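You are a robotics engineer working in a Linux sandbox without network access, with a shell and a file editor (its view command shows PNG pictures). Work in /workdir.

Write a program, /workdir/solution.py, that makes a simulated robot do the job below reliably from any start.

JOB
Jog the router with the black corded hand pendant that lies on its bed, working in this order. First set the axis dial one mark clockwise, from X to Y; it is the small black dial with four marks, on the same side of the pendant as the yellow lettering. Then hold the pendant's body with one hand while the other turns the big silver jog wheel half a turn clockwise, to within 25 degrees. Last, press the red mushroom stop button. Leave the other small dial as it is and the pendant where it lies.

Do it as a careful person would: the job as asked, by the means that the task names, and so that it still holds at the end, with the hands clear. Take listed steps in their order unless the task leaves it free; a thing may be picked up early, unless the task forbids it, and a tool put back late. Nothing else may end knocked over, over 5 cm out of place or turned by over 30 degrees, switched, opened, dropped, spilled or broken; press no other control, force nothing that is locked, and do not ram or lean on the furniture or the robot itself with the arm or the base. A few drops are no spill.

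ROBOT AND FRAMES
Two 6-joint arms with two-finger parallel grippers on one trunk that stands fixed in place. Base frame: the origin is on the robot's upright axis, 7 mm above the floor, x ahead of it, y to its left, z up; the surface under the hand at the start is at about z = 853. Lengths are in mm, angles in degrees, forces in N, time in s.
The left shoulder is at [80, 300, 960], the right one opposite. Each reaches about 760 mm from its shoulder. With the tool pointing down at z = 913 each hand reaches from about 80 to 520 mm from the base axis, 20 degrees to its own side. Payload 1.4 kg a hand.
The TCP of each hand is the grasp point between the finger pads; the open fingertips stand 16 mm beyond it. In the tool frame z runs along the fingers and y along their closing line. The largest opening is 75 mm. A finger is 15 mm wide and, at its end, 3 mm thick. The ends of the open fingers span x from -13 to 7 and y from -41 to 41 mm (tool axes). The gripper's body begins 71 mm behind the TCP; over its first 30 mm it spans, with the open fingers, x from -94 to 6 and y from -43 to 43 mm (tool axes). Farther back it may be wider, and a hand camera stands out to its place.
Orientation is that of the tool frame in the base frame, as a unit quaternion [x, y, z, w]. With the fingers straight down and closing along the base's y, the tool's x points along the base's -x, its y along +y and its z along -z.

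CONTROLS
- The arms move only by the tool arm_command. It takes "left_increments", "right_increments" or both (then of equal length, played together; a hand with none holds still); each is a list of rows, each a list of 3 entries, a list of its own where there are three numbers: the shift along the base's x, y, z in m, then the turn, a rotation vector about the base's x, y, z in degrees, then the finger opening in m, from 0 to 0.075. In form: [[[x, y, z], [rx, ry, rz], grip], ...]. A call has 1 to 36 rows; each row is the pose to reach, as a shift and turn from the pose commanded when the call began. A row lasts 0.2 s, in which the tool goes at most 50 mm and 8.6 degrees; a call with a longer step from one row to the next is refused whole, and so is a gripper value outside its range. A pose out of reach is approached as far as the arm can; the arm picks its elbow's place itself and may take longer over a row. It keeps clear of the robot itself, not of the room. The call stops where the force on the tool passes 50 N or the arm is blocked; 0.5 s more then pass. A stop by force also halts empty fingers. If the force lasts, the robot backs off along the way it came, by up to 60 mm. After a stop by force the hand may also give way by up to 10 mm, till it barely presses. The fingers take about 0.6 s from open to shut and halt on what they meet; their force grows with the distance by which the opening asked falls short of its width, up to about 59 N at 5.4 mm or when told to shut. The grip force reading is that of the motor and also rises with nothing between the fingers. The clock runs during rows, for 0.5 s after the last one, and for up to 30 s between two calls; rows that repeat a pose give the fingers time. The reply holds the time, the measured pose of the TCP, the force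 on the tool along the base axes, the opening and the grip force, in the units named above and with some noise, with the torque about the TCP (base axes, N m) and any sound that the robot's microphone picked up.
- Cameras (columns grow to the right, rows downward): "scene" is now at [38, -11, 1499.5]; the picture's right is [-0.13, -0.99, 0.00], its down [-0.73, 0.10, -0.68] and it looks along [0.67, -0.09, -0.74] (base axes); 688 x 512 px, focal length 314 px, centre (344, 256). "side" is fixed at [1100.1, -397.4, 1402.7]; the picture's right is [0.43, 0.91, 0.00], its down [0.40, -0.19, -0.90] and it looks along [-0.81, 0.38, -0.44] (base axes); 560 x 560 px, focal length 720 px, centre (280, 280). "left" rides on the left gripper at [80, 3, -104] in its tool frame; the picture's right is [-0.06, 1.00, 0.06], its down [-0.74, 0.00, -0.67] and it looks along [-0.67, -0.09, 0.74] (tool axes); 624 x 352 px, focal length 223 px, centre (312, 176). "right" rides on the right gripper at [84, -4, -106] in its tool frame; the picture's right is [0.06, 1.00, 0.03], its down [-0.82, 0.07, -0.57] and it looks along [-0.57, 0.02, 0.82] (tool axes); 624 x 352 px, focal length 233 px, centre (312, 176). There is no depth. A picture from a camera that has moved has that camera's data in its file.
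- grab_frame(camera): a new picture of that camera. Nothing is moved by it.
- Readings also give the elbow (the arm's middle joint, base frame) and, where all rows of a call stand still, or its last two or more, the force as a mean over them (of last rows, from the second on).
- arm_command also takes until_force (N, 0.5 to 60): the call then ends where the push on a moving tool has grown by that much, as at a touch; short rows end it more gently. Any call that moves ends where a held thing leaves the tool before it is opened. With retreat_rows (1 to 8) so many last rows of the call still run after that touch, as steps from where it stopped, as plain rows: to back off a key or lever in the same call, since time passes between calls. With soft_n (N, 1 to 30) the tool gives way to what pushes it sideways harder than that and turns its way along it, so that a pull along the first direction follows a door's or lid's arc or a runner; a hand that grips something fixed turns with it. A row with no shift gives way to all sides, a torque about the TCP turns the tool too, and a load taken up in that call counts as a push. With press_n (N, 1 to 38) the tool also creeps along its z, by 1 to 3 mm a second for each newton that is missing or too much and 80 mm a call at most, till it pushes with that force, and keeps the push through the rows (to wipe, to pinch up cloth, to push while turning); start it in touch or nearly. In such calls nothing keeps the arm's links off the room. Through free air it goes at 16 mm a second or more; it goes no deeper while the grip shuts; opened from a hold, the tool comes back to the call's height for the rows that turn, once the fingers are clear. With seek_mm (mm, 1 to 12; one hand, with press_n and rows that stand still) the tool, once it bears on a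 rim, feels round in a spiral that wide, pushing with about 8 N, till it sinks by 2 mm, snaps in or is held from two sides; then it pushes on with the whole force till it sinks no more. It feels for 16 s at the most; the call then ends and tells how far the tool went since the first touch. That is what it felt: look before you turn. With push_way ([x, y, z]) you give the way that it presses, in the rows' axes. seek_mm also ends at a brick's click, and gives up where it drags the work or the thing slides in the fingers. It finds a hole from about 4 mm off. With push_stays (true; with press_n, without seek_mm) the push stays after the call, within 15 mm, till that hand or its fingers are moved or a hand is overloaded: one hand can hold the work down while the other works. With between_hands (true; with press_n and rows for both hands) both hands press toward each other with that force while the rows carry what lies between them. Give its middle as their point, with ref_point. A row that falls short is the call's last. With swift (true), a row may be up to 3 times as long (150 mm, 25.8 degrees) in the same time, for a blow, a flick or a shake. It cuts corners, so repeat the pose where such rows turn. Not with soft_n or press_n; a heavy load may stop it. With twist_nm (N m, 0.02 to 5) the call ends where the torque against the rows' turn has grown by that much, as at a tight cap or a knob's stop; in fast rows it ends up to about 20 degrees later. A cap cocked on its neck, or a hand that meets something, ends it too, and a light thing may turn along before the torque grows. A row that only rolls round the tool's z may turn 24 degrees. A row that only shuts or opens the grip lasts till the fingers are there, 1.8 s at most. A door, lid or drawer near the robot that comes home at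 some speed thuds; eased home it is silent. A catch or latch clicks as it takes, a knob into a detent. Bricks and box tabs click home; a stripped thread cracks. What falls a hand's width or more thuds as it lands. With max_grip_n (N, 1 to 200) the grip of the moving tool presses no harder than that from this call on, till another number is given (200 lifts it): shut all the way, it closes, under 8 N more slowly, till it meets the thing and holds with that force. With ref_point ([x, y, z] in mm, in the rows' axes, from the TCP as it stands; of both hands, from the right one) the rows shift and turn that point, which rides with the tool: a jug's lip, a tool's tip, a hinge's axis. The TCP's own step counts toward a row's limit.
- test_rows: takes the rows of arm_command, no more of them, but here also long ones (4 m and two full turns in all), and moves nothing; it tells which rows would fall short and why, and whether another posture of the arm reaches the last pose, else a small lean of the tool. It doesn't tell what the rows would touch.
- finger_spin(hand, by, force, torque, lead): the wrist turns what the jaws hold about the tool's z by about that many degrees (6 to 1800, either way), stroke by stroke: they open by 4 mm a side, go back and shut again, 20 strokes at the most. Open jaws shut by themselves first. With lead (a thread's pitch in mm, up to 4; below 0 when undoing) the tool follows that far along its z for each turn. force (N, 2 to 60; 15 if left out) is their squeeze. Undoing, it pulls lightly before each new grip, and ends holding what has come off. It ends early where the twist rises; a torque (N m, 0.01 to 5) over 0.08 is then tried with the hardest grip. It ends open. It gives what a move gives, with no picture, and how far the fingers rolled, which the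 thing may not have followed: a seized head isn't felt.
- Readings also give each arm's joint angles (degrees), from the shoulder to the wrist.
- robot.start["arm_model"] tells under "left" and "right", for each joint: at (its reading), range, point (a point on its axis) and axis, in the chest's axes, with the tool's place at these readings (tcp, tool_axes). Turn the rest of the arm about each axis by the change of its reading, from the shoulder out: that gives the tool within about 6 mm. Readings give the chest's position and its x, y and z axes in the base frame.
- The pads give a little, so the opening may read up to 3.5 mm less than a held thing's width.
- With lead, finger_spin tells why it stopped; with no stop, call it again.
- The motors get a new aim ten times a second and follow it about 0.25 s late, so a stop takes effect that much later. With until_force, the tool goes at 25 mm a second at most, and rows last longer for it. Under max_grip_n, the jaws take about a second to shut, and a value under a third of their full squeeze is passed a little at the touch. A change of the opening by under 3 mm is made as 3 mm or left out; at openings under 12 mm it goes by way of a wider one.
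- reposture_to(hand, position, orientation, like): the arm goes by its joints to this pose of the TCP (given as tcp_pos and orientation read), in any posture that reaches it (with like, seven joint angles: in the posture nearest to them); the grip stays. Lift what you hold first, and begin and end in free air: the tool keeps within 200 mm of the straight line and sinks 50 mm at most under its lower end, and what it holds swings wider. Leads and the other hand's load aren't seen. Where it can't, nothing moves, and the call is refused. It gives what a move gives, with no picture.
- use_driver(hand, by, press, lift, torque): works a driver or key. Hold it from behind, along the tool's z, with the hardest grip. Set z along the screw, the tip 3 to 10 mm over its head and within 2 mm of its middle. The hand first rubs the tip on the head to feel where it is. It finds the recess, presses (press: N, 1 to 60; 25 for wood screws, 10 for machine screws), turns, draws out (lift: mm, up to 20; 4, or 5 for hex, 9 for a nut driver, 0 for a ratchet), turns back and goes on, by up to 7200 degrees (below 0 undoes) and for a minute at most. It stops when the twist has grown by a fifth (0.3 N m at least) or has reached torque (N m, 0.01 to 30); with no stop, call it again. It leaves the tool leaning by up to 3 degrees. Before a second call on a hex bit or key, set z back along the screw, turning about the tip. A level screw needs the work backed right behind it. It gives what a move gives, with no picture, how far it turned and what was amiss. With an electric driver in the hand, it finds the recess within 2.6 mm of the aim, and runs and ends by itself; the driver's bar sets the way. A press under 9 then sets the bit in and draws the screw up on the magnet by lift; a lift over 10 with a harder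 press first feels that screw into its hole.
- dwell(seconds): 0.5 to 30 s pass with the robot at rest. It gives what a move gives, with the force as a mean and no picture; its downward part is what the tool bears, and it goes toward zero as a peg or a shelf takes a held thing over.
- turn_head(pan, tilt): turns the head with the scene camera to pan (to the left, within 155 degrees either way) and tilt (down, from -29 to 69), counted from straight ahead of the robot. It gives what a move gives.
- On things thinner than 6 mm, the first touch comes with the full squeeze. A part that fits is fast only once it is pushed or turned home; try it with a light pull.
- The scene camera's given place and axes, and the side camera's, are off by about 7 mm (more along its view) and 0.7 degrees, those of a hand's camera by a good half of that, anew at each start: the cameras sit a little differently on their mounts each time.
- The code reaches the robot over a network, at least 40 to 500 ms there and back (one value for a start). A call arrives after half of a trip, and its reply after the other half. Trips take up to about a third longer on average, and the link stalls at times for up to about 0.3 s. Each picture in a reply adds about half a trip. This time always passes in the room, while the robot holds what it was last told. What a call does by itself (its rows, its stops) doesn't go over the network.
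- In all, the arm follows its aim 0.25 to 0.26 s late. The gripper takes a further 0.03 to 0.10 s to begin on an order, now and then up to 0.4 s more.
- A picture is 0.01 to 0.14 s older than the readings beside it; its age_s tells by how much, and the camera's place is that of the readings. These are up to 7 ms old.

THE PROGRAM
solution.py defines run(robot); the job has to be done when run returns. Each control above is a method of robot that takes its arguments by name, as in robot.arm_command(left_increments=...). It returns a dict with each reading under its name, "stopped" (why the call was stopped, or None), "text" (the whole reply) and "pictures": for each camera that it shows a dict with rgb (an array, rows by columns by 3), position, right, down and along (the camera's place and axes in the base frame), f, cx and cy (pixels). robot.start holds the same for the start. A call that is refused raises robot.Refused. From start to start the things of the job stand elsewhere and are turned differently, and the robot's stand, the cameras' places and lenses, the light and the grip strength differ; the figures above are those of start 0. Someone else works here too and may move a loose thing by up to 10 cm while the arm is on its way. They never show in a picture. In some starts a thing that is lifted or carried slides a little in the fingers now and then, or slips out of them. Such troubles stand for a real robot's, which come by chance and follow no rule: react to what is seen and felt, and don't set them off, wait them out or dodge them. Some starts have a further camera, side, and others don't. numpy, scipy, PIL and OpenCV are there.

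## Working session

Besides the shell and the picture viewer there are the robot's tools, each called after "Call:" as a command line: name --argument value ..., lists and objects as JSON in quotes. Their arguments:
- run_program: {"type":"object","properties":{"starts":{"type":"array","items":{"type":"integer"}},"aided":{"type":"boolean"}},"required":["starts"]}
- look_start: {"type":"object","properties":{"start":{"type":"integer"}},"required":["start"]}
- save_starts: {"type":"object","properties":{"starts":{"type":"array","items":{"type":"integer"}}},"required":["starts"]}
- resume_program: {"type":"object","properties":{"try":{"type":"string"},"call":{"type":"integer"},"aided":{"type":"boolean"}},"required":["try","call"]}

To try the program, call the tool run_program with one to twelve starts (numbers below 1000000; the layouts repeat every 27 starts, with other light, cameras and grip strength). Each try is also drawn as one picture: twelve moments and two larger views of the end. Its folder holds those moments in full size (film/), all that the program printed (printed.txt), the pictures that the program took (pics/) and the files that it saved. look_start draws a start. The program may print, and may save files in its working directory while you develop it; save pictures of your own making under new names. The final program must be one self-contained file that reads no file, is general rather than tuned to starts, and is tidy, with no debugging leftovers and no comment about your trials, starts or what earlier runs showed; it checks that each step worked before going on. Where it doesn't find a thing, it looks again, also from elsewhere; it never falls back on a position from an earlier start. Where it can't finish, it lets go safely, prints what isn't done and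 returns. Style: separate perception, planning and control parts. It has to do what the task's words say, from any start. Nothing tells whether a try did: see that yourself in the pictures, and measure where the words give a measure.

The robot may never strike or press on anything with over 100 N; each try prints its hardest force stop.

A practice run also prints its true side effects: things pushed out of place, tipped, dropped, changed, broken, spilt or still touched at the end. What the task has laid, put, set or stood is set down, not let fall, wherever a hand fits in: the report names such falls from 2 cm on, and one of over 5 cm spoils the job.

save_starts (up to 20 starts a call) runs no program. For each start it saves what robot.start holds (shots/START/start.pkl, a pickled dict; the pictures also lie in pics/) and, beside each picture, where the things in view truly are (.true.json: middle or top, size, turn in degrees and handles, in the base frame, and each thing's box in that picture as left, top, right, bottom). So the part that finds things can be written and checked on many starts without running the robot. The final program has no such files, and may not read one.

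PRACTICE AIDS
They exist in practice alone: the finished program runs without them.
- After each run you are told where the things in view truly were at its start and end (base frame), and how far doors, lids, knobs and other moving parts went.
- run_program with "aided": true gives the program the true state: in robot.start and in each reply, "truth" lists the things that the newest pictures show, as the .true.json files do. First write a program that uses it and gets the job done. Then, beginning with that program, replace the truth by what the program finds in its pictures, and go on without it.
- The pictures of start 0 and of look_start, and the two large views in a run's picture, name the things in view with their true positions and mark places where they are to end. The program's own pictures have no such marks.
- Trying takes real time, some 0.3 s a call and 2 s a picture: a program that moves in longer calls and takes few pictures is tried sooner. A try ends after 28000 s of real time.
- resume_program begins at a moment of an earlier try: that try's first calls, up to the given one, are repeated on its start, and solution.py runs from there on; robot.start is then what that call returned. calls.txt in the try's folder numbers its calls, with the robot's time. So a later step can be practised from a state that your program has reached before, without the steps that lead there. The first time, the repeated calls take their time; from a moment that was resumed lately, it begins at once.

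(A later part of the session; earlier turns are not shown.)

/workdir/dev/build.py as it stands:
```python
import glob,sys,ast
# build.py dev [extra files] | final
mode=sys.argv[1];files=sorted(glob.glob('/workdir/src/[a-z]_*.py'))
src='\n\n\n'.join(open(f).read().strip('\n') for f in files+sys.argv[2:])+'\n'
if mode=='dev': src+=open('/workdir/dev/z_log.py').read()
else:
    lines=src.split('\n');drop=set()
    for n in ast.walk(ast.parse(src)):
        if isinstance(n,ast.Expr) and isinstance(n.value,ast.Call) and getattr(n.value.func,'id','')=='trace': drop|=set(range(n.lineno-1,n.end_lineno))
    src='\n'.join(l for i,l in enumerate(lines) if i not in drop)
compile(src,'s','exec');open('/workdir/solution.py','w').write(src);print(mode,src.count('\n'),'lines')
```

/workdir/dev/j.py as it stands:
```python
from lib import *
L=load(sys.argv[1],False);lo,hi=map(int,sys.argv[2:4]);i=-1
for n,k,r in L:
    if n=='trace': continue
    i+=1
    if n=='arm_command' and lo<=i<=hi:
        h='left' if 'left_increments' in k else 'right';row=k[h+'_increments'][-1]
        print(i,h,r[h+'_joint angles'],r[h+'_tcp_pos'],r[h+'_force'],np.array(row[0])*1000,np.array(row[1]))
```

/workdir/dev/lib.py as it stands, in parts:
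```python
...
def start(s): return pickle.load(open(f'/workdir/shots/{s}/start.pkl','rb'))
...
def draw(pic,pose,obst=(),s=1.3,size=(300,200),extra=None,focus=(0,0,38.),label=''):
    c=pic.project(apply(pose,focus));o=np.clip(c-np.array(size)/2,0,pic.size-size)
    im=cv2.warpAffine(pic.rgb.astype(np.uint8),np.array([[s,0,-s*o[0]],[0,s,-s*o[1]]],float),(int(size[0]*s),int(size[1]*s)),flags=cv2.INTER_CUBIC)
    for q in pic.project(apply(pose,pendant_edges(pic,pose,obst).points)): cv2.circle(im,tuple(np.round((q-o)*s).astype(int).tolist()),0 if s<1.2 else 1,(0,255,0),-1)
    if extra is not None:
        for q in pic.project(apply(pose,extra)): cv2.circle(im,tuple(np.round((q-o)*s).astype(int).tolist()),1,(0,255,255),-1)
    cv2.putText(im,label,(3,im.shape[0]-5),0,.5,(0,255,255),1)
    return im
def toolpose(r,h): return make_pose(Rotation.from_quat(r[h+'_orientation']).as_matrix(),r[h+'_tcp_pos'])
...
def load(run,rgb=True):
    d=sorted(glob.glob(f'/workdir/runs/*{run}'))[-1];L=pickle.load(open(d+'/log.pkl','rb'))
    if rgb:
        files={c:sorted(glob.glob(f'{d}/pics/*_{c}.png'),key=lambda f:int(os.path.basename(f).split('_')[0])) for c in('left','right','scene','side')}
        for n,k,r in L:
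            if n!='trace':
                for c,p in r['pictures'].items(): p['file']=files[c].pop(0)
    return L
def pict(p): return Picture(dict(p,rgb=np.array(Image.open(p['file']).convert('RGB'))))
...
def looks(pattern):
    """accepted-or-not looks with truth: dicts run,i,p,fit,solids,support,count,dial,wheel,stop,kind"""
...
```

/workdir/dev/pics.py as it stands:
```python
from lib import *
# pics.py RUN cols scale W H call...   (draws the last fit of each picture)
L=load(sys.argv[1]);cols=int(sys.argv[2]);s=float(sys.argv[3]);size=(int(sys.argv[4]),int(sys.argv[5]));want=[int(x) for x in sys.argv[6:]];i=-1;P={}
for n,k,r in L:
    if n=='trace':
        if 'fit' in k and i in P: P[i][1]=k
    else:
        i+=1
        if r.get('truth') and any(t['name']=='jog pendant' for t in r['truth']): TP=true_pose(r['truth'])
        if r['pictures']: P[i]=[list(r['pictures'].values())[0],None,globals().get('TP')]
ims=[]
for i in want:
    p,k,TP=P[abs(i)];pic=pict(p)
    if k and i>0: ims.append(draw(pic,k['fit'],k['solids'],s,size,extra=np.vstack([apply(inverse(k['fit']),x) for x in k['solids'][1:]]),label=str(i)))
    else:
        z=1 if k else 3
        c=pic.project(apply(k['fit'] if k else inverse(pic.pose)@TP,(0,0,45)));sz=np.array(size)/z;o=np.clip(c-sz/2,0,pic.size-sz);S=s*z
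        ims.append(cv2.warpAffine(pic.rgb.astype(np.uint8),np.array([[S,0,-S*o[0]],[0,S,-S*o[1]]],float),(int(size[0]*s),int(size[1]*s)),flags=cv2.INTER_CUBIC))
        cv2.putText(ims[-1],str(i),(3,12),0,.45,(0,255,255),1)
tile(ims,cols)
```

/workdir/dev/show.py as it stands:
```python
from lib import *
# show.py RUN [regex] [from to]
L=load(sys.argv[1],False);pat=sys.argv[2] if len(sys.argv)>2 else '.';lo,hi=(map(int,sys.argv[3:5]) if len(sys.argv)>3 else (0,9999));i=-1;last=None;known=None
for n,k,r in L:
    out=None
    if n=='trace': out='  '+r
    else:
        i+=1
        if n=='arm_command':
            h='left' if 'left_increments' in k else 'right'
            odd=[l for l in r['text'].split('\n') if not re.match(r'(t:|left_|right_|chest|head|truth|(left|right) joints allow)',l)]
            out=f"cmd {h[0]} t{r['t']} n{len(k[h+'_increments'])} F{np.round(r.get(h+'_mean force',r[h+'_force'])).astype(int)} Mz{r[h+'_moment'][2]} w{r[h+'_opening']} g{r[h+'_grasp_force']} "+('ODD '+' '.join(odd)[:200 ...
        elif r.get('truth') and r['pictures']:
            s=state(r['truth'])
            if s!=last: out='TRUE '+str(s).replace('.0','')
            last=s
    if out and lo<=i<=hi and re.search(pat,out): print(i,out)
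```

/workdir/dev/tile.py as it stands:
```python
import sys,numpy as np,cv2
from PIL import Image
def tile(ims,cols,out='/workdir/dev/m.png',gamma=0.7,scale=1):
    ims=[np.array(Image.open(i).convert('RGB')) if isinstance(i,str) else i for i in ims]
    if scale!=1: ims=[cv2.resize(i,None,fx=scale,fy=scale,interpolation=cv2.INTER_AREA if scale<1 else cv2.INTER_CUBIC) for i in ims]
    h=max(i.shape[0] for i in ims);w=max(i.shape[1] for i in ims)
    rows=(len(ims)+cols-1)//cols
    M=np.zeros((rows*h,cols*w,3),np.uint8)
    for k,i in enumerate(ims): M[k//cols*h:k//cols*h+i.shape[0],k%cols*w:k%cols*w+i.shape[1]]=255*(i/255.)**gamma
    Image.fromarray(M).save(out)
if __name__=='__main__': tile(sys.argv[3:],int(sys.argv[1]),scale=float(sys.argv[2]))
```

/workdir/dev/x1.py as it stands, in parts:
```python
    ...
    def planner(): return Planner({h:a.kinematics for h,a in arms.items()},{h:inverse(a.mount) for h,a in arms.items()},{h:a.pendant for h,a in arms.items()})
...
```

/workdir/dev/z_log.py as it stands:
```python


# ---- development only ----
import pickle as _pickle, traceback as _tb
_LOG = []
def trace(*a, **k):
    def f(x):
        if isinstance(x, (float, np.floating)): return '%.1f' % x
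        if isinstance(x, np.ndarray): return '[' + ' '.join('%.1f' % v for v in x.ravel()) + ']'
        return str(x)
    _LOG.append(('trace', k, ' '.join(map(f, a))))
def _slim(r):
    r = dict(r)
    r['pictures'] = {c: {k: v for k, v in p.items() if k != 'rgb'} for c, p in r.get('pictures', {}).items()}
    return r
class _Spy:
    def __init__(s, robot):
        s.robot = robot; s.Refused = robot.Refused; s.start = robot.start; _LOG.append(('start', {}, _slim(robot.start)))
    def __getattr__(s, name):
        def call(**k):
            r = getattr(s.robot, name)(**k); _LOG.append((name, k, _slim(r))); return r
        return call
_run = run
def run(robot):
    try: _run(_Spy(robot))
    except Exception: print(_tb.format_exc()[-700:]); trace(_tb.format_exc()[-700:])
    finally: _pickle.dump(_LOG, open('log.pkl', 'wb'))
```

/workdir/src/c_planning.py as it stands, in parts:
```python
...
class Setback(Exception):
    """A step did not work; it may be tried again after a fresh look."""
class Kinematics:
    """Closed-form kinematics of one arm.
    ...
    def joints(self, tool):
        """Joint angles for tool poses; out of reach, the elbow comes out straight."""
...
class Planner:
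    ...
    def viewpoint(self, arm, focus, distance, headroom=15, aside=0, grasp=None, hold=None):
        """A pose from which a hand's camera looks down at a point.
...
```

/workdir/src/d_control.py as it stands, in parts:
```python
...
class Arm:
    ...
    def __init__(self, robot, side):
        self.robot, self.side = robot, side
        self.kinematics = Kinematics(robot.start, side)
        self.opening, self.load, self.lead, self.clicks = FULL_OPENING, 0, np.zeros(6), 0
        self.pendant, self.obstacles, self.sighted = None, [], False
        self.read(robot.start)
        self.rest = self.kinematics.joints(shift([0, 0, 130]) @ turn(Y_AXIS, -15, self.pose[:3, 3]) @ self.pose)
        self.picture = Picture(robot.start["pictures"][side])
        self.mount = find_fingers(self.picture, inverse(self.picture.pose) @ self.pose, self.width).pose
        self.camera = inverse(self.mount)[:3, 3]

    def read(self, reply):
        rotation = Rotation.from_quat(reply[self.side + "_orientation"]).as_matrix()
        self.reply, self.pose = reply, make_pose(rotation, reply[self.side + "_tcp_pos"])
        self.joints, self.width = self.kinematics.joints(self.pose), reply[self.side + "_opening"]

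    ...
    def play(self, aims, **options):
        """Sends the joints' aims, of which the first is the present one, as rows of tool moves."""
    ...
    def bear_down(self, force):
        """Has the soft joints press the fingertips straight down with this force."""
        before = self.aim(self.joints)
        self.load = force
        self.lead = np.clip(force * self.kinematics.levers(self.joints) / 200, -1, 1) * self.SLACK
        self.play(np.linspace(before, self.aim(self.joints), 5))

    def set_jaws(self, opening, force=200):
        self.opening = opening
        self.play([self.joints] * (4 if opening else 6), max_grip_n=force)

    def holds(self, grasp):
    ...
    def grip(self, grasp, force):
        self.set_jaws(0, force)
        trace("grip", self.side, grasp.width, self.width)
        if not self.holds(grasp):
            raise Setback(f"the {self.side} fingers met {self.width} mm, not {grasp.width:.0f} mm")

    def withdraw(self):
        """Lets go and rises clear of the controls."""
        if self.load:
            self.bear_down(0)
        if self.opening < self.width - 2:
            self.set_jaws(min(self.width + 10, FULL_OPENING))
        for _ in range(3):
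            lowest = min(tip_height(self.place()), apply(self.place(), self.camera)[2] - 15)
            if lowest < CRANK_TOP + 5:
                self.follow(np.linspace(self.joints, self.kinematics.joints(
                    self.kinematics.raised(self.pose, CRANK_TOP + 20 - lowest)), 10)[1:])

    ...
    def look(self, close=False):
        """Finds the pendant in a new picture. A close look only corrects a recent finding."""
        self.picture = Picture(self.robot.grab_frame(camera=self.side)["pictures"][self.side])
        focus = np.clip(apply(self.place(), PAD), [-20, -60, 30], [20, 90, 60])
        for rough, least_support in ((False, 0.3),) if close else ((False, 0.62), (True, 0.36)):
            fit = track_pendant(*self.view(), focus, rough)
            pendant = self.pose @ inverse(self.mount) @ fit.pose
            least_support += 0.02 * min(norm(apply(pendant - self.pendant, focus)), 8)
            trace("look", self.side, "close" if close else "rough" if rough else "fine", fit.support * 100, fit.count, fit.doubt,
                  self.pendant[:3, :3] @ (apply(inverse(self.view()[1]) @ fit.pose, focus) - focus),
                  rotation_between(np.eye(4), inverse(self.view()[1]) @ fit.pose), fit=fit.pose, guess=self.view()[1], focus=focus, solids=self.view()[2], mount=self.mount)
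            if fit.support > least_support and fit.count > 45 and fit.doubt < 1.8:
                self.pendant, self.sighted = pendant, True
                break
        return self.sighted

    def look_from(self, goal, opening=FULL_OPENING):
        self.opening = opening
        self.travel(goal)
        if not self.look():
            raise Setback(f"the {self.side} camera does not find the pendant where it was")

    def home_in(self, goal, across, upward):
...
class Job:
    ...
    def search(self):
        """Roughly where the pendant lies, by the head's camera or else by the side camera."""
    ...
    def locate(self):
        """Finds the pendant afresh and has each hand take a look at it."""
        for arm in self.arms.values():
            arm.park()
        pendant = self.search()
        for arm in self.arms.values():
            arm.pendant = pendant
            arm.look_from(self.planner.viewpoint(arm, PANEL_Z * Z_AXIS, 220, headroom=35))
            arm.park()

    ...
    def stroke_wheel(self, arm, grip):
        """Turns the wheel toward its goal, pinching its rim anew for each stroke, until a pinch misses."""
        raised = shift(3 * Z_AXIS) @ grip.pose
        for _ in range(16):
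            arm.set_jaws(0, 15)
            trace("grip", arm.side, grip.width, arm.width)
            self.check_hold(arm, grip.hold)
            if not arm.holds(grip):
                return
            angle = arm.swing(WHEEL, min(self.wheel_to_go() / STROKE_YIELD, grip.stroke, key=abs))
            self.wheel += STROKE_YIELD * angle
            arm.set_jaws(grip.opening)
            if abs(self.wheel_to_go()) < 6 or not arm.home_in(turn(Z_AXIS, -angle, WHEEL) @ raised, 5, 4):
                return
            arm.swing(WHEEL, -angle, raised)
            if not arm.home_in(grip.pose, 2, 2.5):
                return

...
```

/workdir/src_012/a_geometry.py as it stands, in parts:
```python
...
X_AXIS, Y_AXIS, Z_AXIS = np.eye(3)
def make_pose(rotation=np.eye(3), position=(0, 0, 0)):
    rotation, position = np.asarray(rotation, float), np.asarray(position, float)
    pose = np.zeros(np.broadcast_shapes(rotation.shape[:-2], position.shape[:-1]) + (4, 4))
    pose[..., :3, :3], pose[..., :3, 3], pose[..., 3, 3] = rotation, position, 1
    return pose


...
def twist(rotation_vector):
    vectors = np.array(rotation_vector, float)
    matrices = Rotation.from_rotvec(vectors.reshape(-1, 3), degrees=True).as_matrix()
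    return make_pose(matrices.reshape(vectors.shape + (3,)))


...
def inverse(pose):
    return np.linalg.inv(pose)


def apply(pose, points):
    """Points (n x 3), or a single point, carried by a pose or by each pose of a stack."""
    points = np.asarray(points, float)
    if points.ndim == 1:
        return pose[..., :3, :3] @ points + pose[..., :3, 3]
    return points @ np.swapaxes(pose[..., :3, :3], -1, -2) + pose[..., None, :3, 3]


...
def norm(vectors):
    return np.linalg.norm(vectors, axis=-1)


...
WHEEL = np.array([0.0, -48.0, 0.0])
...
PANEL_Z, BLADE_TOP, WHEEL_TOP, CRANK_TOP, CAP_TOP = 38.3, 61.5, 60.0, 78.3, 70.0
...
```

```bash
cd /workdir/dev && cat > lk.py <<'E'
from lib import *
for d in sorted(x for p in sys.argv[1].split(',') for x in glob.glob(f'/workdir/runs/{p}')):
    if not os.path.exists(d+'/log.pkl'): continue
    L=load(os.path.basename(d),False);i=-1;last={};prev=''
    for n,k,r in L:
        if n!='trace': i+=1
        elif r.startswith('look'): last[i]=(r,prev)
        elif not r.startswith('travel'): prev=r
    for i,(r,prev) in last.items():
        t=r.split();c=norm(np.array(re.search(r'\[(.*?)\]',r).group(1).split(),float))
        ok=float(t[3])>dict(close=30,fine=62,rough=36)[t[2]]+2*min(c,8) and int(t[4])>45 and float(t[5])<1.8
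        if not ok: print(os.path.basename(d),i,r,'| after',prev[:30])
E
python3 lk.py '011*,012*,013*'
```

```text
011_start24 133 look right close 36.7 111 0.8 [5.9 -1.4 15.7] [-1.2 0.5 -0.1] | after home right [0.1 1.4 -6.0] 1.0 
012_start12 157 look right rough 74.2 72 3.9 [2.5 -5.3 0.3] [-1.3 4.1 0.1] | after swing 6.3 [-0.1 -0.9 -0.3] [-0
012_start14 76 look right rough 82.3 78 2.6 [-2.3 -1.9 1.8] [-0.2 -0.6 -0.0] | after grip left 72.0 72.2
012_start14 94 look left fine 78.0 162 0.4 [6.0 5.3 -1.0] [0.0 -1.1 0.5] | after REACH left 72.0 3.5 44.0 [-22.
012_start14 112 look right rough 76.0 86 2.6 [-2.0 0.7 1.9] [-0.2 -0.8 -0.4] | after grip left 72.0 72.2
012_start14 196 look right rough 60.4 32 1.5 [-4.6 1.0 0.1] [-1.0 -2.1 0.5] | after swing 45.0 [0.2 -0.2 -0.7] [-0
012_start15 84 look left close 44.4 143 0.5 [-6.3 -1.8 3.8] [-0.2 0.5 1.3] | after swing -43.9 [1.4 -2.2 0.1] [0.
013_start19 81 look right rough 45.9 128 0.6 [1.4 6.7 3.8] [0.6 -1.4 1.2] | after REACH right 46.4 8.7 62.0 [13.
013_start19 152 look right close 36.7 99 0.5 [2.9 -1.7 -3.7] [0.4 -0.3 -0.6] | after swing 20.0 [-1.5 2.2 3.1] [-0.
013_start23 60 look right fine 74.3 206 0.5 [6.1 -0.2 0.8] [-0.0 -0.2 1.2] | after VIEW -0.6 0.0 52.0 16.0 1.0 [0
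013_start25 62 look left close 30.9 92 0.4 [-0.2 -0.4 0.2] [-0.4 -0.4 -0.4] | after home left [-2.2 -0.4 -6.9] -2.
```

```bash
cd /workdir/dev && python3 pics.py 013_start19 3 1.2 380 250 81 82 152 && cp m.png m1.png && python3 pics.py 013_start25 3 1.2 380 250 62 && python3 -c "
from PIL import Image
a=Image.open('m1.png');b=Image.open('m.png');c=Image.new('RGB',(a.width,a.height+b.height));c.paste(a,(0,0));c.paste(b,(0,a.height));c.save('m.png')"; python3 show.py 013_start25 'home|look|grip|SETB|REACH|swing|TRUE' 76 100 | cut -c1-130
```

```text
77 TRUE ([573, -40, 881], -62, 0, 15.5, 0, 0, 0)
77   look right fine 75.5 173 0.4 [-2.5 -1.7 0.0] [-1.4 1.0 0.1]
81   look right fine 85.6 213 0.5 [0.6 -1.4 -0.5] [-0.3 0.5 0.2]
82   REACH right 46.4 12.0 32.0 [22.6 39.9 50.9 62.3 -19.1 -27.4]
84   look right fine 85.5 209 0.4 [-0.1 2.2 -0.0] [0.0 0.2 0.2]
84   home right [-0.6 2.3 -23.5] 1.5 [0.0 0.0 0.0]
86 TRUE ([573, -40, 881], -62, 0, 15.4, 0, 0, 0)
86   look right close 86.3 222 0.3 [-0.3 0.7 0.1] [-0.1 -0.6 0.1]
86   home right [-1.9 1.9 -1.6] 2.6 [-1.5 1.1 -1.7]
88   look right close 84.7 217 0.3 [0.4 -0.3 0.1] [0.1 -0.1 -0.0]
88   home right [2.1 1.2 6.6] -0.8 [0.2 2.6 4.8]
90   look right close 82.4 212 0.3 [0.1 -0.1 0.8] [0.0 0.0 -0.1]
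90   home right [0.8 0.1 1.6] -0.5 [0.8 2.8 5.5]
90   home right [0.3 0.5 -13.4] -0.4 [0.0 0.0 0.0]
92 TRUE ([573, -40, 881], -62, 0, 15.3, 0, 0, 0)
92   look right close 82.3 213 0.3 [-0.3 0.1 -0.8] [-0.1 -0.0 -0.0]
92   home right [-1.4 -0.2 -7.8] 0.8 [-1.1 -0.3 -7.0]
94   look right close 76.4 207 0.3 [0.4 -0.3 0.3] [0.1 -0.3 -0.1]
94   home right [0.5 0.1 1.0] -0.4 [-0.9 0.0 -6.2]
95   grip right 46.4 58.5
100 TRUE ([573, -41, 881], -61, 0, 15.2, 0, -1.8, 0)
100   look right fine 75.8 182 0.6 [1.7 1.1 1.3] [1.5 0.2 -0.1]
```

View /workdir/dev/m.png

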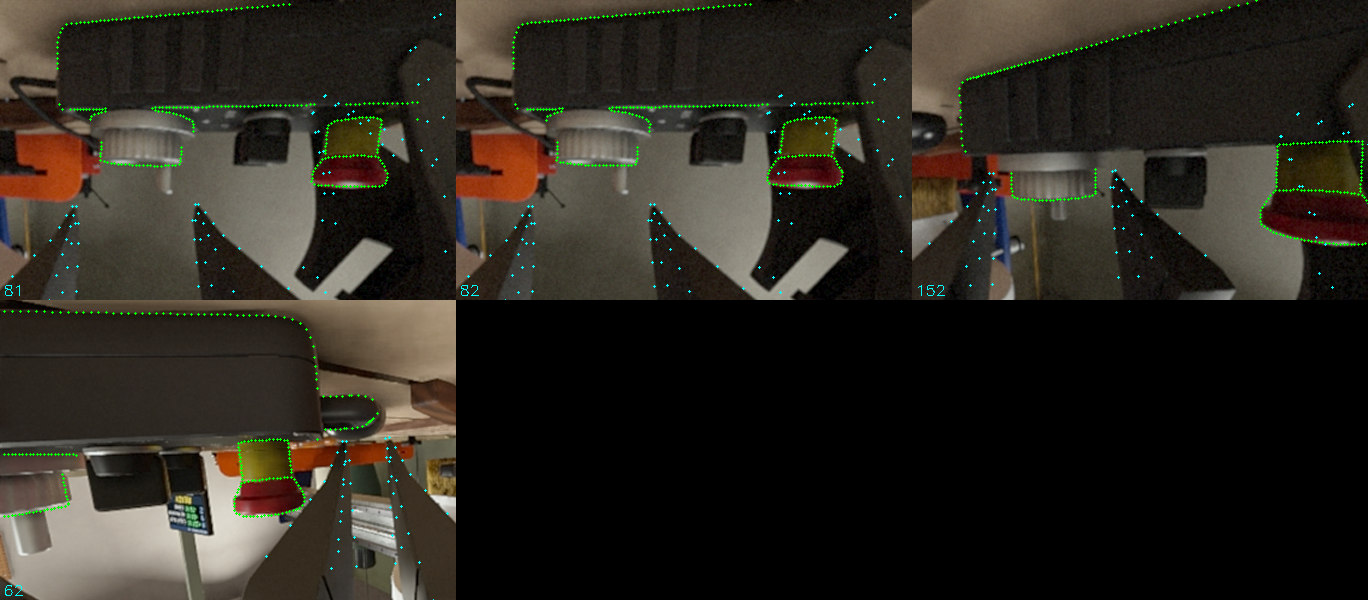

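```bash
cd /workdir/dev && python3 j.py 013_start25 89 97; python3 show.py 013_start25 'home|look|grip|SETB|REACH|swing|TRUE' 106 130 | cut -c1-130; python3 j.py 013_start25 114 121;  python3 j.py 011_start24 176 181; python3 j.py 011_start24 455 460; python3 - <<'E'
from lib import *
ims=[]
for l in looks('013_start25'):
    if l['i'] in (94,): ims.append(draw(pict(l['p']),l['fit'],l['solids'],4,(220,160),extra=np.vstack([apply(inverse(l['fit']),x) for x in l['solids'][1:5]]),focus=WHEEL+[0,0,55]))
tile(ims,1)
E
```

```text
89 right [22.8, 38.2, 0.0, 64.5, 48.8, 70.9, -27.9] [520.9, -68.1, 944.1] [2.2, 0.5, -0.7] [ 3.1  1.6 18.4] [ 1.1 -2.5  0. ]
91 right [22.8, 39.0, 0.0, 64.6, 48.3, 70.9, -28.0] [522.3, -67.3, 937.7] [-1.6, -0.2, 1.7] [ -0.1   0.3 -25.1] [-1.   2.4  0. ]
93 right [22.9, 39.6, 0.0, 65.3, 47.8, 70.9, -28.0] [520.9, -67.8, 929.2] [0.4, -0.3, 1.0] [-2.1 -0.5 -8. ] [-0.5  1.2  0. ]
95 right [22.9, 40.3, 0.0, 65.0, 48.1, 71.1, -28.1] [520.9, -68.5, 923.7] [-4.1, -1.0, -0.1] [0. 0. 0.] [0. 0. 0.]
96 right [22.9, 40.3, 0.0, 65.0, 48.1, 71.2, -28.0] [520.9, -68.4, 923.8] [-3.5, -2.2, -0.5] [0. 0. 0.] [0. 0. 0.]
97 right [22.7, 34.8, 0.0, 64.5, 48.2, 69.9, -27.5] [522.5, -65.8, 975.3] [6.1, 2.0, 0.3] [ 1.5  1.7 63.6] [ 4.  -6.2 -0.3]
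107 TRUE ([573, -41, 881], -61, 0, 15.2, 0, -1.7, 0)
107   look right fine 85.4 212 0.5 [-0.4 -0.2 -0.2] [-0.4 0.7 0.2]
108   REACH right 46.4 12.0 32.0 [22.6 39.9 50.7 62.5 -18.9 -27.7]
110   look right fine 83.8 203 0.4 [-0.1 2.0 -0.3] [-0.0 0.3 0.2]
110   home right [-0.3 3.8 -20.2] 2.2 [0.0 0.0 0.0]
112 TRUE ([573, -41, 881], -61, 0, 15.1, 0, -1.7, 0)
112   look right close 84.4 216 0.3 [-0.1 0.7 0.2] [-0.0 -0.5 0.2]
112   home right [0.0 2.2 0.6] 1.2 [0.2 1.4 0.4]
112   home right [-0.5 2.6 -14.4] 1.5 [0.0 0.0 0.0]
114   look right close 81.7 212 0.3 [0.3 -0.0 0.4] [-0.0 -0.3 -0.3]
114   home right [-0.1 0.1 -1.0] 0.1 [-0.4 0.2 -1.3]
115   grip right 46.4 46.3
116   swing 60.0 [-3.6 -0.7 -1.2] [-1.1 0.3 0.2] 46.0 51.6
118 TRUE ([573, -41, 881], -61, 0, 15.1, 0, 58.5, 0)
118   look right close 79.0 197 0.3 [3.4 0.1 0.7] [2.0 -0.7 -0.0]
118   home right [0.7 -0.2 4.8] -0.0 [0.0 0.0 0.0]
120   look right close 81.2 211 0.3 [0.5 -0.6 0.4] [0.1 0.0 -0.1]
120   home right [-0.1 -0.4 -1.7] -0.4 [-0.6 0.3 -2.0]
121   swing -60.2 [2.6 -4.1 -1.2] [-0.1 0.0 -0.7] 68.1 52.4
122   look right close 83.2 218 0.3 [-2.9 -2.3 -1.2] [-1.9 0.8 0.2]
122   home right [-0.5 -6.3 -5.5] -3.1 [0.0 0.0 0.0]
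124 TRUE ([574, -41, 881], -61, 0, 15.1, 0, 58.5, 0)
124   look right close 82.3 215 0.3 [0.3 -0.3 0.0] [-0.2 -0.1 -0.0]
124   home right [-1.3 -0.9 -3.1] 0.5 [-1.5 -0.6 -3.1]
126   look right close 85.0 217 0.3 [0.6 -0.1 0.3] [0.0 0.0 0.1]
126   home right [0.8 0.5 0.5] -0.3 [-1.3 0.0 -2.9]
127   grip right 46.4 46.3
128   swing 60.0 [-2.5 -1.6 -0.7] [-0.5 -0.5 0.2] 46.3 49.8
130 TRUE ([574, -42, 881], -61, 0, 15, 0, 118.7, 0)
130   look right close 77.6 178 0.3 [2.8 1.2 0.5] [2.0 -1.1 0.4]
130   home right [5.3 1.4 6.3] 1.9 [0.0 0.0 0.0]
115 right [22.8, 39.9, 0.0, 65.0, 47.7, 70.8, -28.3] [522.6, -67.4, 928.4] [-5.1, -2.3, -0.6] [0. 0. 0.] [0. 0. 0.]
116 right [29.5, 39.5, 0.0, 65.2, 47.0, 105.8, 29.6] [524.7, -65.7, 929.6] [-5.3, -4.2, -1.9] [0.5 2.3 4.1] [ -2.    0.5 -60.5]
117 right [29.6, 39.5, 0.0, 65.2, 47.4, 105.8, 29.7] [523.2, -65.5, 929.1] [-5.5, -4.1, -2.6] [0. 0. 0.] [0. 0. 0.]
119 right [29.4, 39.2, 0.0, 64.4, 48.1, 105.9, 29.9] [524.4, -66.0, 935.9] [-3.3, -2.6, -3.8] [ 2.5 -0.8 16.9] [ 1.1 -1.9 -0.2]
121 right [23.6, 38.5, 0.0, 66.0, 46.5, 72.2, -28.0] [522.7, -64.3, 935.3] [-5.1, -2.0, -0.8] [ -1.   -1.6 -13.9] [-1.1 -0.8 60.6]
176 right [20.5, 76.5, 0.0, 16.3, 20.3, 71.1, -7.8] [719.3, -2.2, 937.8] [0.5, 0.6, -0.7] [-6.1 -3.9  6.6] [-0.9  1.5 15.7]
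178 right [20.1, 78.3, 0.0, 14.5, 19.0, 71.0, -8.1] [725.4, -4.7, 933.4] [0.1, 0.6, 0.5] [  7.5  -1.6 -21.6] [ 0.2 -0.6 -0.3]
180 right [20.1, 79.8, 0.0, 14.0, 18.8, 71.0, -8.2] [725.8, -4.6, 920.7] [-0.2, -0.4, 0.1] [0. 0. 0.] [0. 0. 0.]
181 right [20.0, 79.7, 0.0, 14.2, 18.4, 71.1, -8.3] [727.4, -6.4, 921.3] [1.3, -0.1, -0.5] [0. 0. 0.] [0. 0. 0.]
455 right [19.9, 72.9, 0.0, 25.2, 13.7, 70.9, -5.4] [722.9, -6.7, 935.4] [-2.9, 0.0, -0.6] [ 0.5 -1.6 23.1] [ 0.5 -1.4 -0.1]
457 right [19.8, 73.2, 0.0, 26.1, 11.9, 70.8, -5.4] [725.0, -6.6, 930.7] [-6.7, -2.6, 1.6] [  1.5  -0.1 -20.2] [-0.3  0.9 -0. ]
459 right [19.8, 74.6, 0.0, 24.9, 12.1, 70.8, -5.3] [726.4, -6.9, 922.0] [2.4, 0.6, -0.2] [0. 0. 0.] [0. 0. 0.]
460 right [19.7, 74.6, 0.0, 24.9, 12.1, 70.9, -5.2] [726.6, -7.6, 922.1] [1.9, 0.8, -1.5] [0. 0. 0.] [0. 0. 0.]
```

View /workdir/dev/m.png

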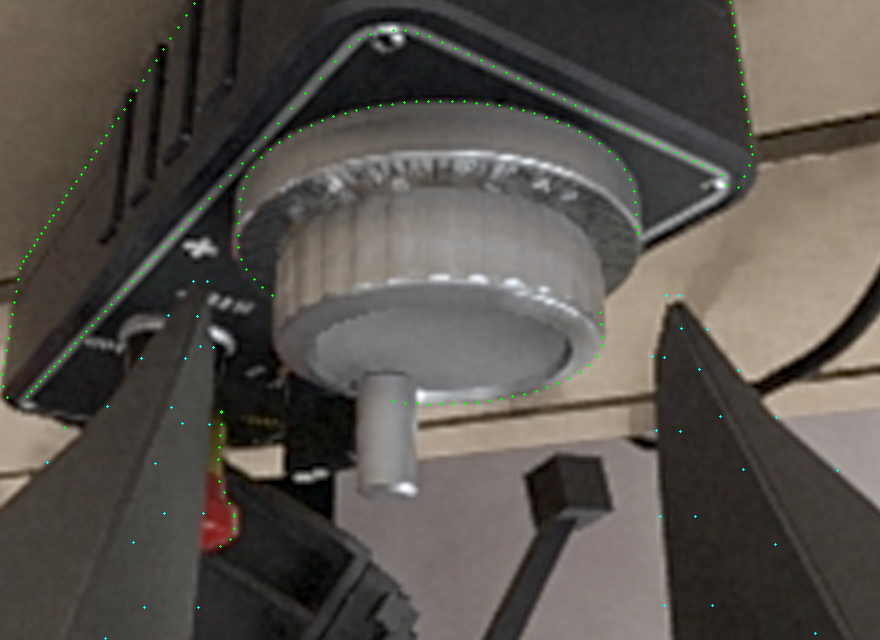

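```bash
cd /workdir/dev && cat > sink.py <<'E'
from lib import *
out=[]
for d in sorted(x for p in sys.argv[1].split(',') for x in glob.glob(f'/workdir/runs/{p}')):
    if not os.path.exists(d+'/log.pkl'): continue
    L=load(os.path.basename(d),False);i=-1;prev={};cmd={};K=None;row_=[]
    for n,k,r in L:
        if n=='trace': continue
        i+=1
        if i==0:
            st=start(0);K={h:Kinematics(st,h) for h in('left','right')};cmd={h:toolpose(r,h) for h in K}
        if n!='arm_command': continue
        h='left' if 'left_increments' in k else 'right';row=k[h+'_increments'][-1]
        c=twist(row[1])@make_pose(cmd[h][:3,:3]);c[:3,3]=cmd[h][:3,3]+np.array(row[0])*1000;cmd[h]=c
        if r['stopped']: cmd={s:toolpose(r,s) for s in K}
        q=K[h].joints(toolpose(r,h));off=K[h].joints(cmd[h])-q
        if 'max_grip_n' in k and row[2]==0 and h in prev:
            p,pq,poff,pdz=prev[h]
            row_.append(f"{r[h+'_tcp_pos'][2]-p[h+'_tcp_pos'][2]:.1f}({poff[1]:.1f})")
        prev[h]=(r,q,off,row[0][2]*1000)
    print(os.path.basename(d),' '.join(row_))
E
python3 sink.py '011*,012*,013*'
```

```text
011_start1 -1.1(1.0) 0.0(0.9) -7.1(0.9) -0.8(-0.6) -0.5(0.7) 0.9(-0.9) 0.3(0.5) 1.4(-0.9) 0.9(0.6) -1.7(0.6) -1.1(0.9) -1.7(0.9)
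011_start10 0.9(-0.7) -0.4(1.1) 0.7(0.8) -0.6(0.7) 0.0(0.6) 0.4(0.9) -0.7(0.7) 0.0(0.9)
011_start24 0.5(-0.9) -0.8(1.1) -2.9(0.4) 0.5(2.5) -2.3(-1.0) -1.3(0.1) 2.1(1.8) -7.6(2.1) -12.7(-0.7) -4.5(1.1) -3.9(-0.2) -4.3(0.6) -2.3(-0.3) 5.4(2.1) 1.2(-0.8) -5.3(0.0) -2.6(3.4) -4.7(0.6) 0.0(1.0) -8.7(1.1) -2.2(0.8) -7.9(0.6) 0.8(0.8)
011_start7 -0.1(0.9) 1.2(0.8) -1.2(1.0) -2.5(0.8) -1.8(0.9)
011_start8 2.3(-1.0) 0.1(0.6) 1.6(-1.1) -0.5(0.9) 0.0(-1.2) 0.4(0.5) -0.2(-1.0) 0.6(-1.4) -0.1(0.5) 0.2(0.7) 0.5(-1.2) -0.9(0.8)
012_start11 -0.4(0.7) -0.1(-0.5) -1.8(0.9) -1.5(0.8) -2.7(0.8)
012_start12 2.5(-0.9) -0.1(1.1) -1.3(0.7) -0.4(0.6) 0.1(0.9) 0.8(1.3) 0.1(0.8) -2.7(1.3) 4.0(-0.7) -0.4(0.7)
012_start13 2.5(-1.0) -0.7(0.5) -3.8(0.6) -0.1(0.7) -0.4(0.9)
012_start14 -0.9(1.0) -0.1(0.8) -0.1(-0.8) -0.5(0.5) 0.4(-0.9) -0.9(0.9) 0.1(0.9) 0.1(0.5) -1.5(0.6)
012_start15 1.7(-0.7) 0.0(0.9) -1.1(1.0) 0.5(-0.9) -0.3(0.3) 0.6(-0.9) 0.6(0.7)
012_start2 0.6(0.6) -1.0(0.7) -2.5(0.9) 0.4(0.6) 0.2(0.8)
012_start4 -2.1(0.8) -0.1(0.5) -1.9(1.0) 0.0(0.9) -1.7(0.8)
012_start5 -2.1(1.2) -0.7(0.9) -1.0(0.8) -0.1(0.6) -0.6(-0.8)
012_start6 0.1(0.7) -1.2(0.7) -4.2(0.6) -2.3(0.6) 2.2(-0.8) -0.5(0.4)
012_start9 2.0(-0.8) -0.5(0.8) -1.6(0.5) 0.1(-0.5) -0.4(0.1) -0.1(0.4)
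013_start12 0.1(1.0) -0.3(1.0) -0.3(0.9) 0.0(0.5) 0.2(0.7) -0.9(0.9) -1.6(0.8) -0.6(0.9) 0.1(0.6)
013_start14 0.2(1.1) 0.0(0.4) 0.4(-0.2) -1.2(0.9) -3.2(1.2) -3.6(0.9) 0.4(0.8) -0.8(0.7) -0.3(0.7)
013_start16 -2.1(1.7) -0.1(0.9) -2.8(1.1) -0.9(0.9) 0.5(1.1)
013_start17 1.2(0.7) -0.8(0.5) -0.4(0.5) -3.3(-0.1) 1.5(-1.0)
013_start18 0.0(1.0) -4.8(0.8) -0.8(1.0) -1.3(0.6)
013_start19 0.3(0.7) -0.1(0.8) 0.2(0.5) -0.5(1.0) -1.3(0.8) -0.1(-0.8) -1.4(1.3) -3.4(1.4) -6.7(0.6) 0.0(0.5) 0.0(0.8) 0.0(0.7)
013_start20 -1.9(0.9) 0.0(0.7) 0.3(-0.9) -0.1(0.7) 0.1(0.6) -1.4(0.8) -0.8(1.0) -1.7(0.6) -0.3(0.9)
013_start21 -0.3(-0.8) 0.1(0.6) -2.8(0.8) -0.7(0.6) -4.7(1.0) -0.1(1.0) -0.5(1.0) -2.6(1.0) 0.5(0.7)
013_start23 -1.4(1.1) 0.1(0.9) -0.5(1.0) -1.3(1.0) 1.1(0.7)
013_start25 0.3(-0.6) 0.3(1.0) -5.5(1.3) -2.8(1.0) -4.0(0.7) -1.9(0.8)
013_start26 -0.5(1.1) 0.2(0.7) 0.5(-0.8) -1.7(1.1) -0.3(0.7) 0.6(0.9)
013_start5 0.0(1.2) 0.3(0.6) -1.5(0.7) 1.3(-0.9) -0.1(-0.4)
```

```bash
cd /workdir/dev && cat > creep.py <<'E'
from lib import *
out=[];two=[]
for d in sorted(x for p in sys.argv[1].split(',') for x in glob.glob(f'/workdir/runs/{p}')):
    if not os.path.exists(d+'/log.pkl'): continue
    L=load(os.path.basename(d),False);M=None;lastpic=None
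    for n,k,r in L:
        if n=='trace': continue
        cam=lambda p:make_pose(np.transpose([p['right'],p['down'],p['along']]),p['position'])
        if M is None: M={h:inverse(cam(r['pictures'][h]))@toolpose(r,h) for h in('left','right')};continue
        if n=='arm_command': rep=r;hh='left' if 'left_increments' in k else 'right';dz=k[hh+'_increments'][-1][0][2]*1000;nr=len(k[hh+'_increments']);lastpic=None
        for h,p in r['pictures'].items():
            if h in M and h==hh:
                T=cam(p)@M[h];e=(T-toolpose(rep,h))[:3,3]
                if lastpic is None: out.append((dz,nr,*e))
                else: two.append((dz,e[2],lastpic[2]))
                lastpic=e
o=np.array(out)
for name,m in(('down nudge',(o[:,0]<0)&(o[:,1]<8)),('up nudge',(o[:,0]>0)&(o[:,1]<8)),('long',o[:,1]>=8)):
    print(name,m.sum(),np.percentile(o[m,4],[0,1,5,25,50,75,95,99,100]),np.percentile(norm(o[m,2:4]),[50,95,100]))
print(np.array(two))
E
python3 creep.py '011*,012*,013*'
```

```text
down nudge 692 [-5.  -0.8 -0.4 -0.1  0.   0.2  0.4  0.6  3.5] [0.3 0.7 1.4]
up nudge 393 [-2.7 -0.7 -0.5 -0.2  0.   0.2  0.5  1.6  3.2] [0.3 0.7 1.6]
long 514 [-0.9 -0.5 -0.4 -0.1  0.   0.2  0.5  0.6  1.4] [0.3 0.6 1.2]
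[[-42.4   0.2   0.2]]
```

```bash
cd /workdir && python3 - <<'E'
p='/workdir/src/d_control.py';s=open(p).read()
def rep(a,b):
    global s
    assert s.count(a)==1,(a,s.count(a))
    s=s.replace(a,b)
rep('''    def set_jaws(self, opening, force=200):
        self.opening = opening
        self.play([self.joints] * (4 if opening else 6), max_grip_n=force)
''','''    def open_jaws(self, opening):
        self.opening = opening
        self.play([self.joints] * 4, max_grip_n=200)

    def shut_jaws(self, force):
        """Relaxes the joints, so that the hand does not creep on, and shuts the fingers."""
        self.bear_down(0)
        self.opening = 0
        self.play([self.joints] * 6, max_grip_n=force)
''')
rep("        self.set_jaws(0, force)\n","        self.shut_jaws(force)\n")
rep("self.set_jaws(min(","self.open_jaws(min(")
rep("arm.set_jaws(0, 15)","arm.shut_jaws(15)")
rep("arm.set_jaws(grip.opening)","arm.open_jaws(grip.opening)")
rep("self.pendant, self.obstacles, self.sighted = None, [], False","self.pendant, self.located, self.obstacles, self.sighted = None, None, [], False")
rep('''                break
        return self.sighted
''','''                break
        if self.located is not None and norm((self.pendant - self.located)[:2, 3]) > 25:
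            raise Setback("the pendant has moved")
        return self.sighted
''')
rep('''        self.look()
        for _ in range(3):
            lined_up''','''        if not (self.look() or self.look(close=True)):
            raise Setback(f"the {self.side} camera has lost sight of the pendant")
        for _ in range(3):
            lined_up''')
rep('''            arm.pendant = pendant
            arm.look_from(self.planner.viewpoint(arm, PANEL_Z * Z_AXIS, 220, headroom=35))
''','''            arm.pendant, arm.located = pendant, None
            arm.look_from(self.planner.viewpoint(arm, PANEL_Z * Z_AXIS, 220, headroom=35))
            arm.located = arm.pendant
''')
open(p,'w').write(s)
E
grep -n set_jaws src/*.py; python3 dev/build.py dev
```

```text
dev 1351 lines
```

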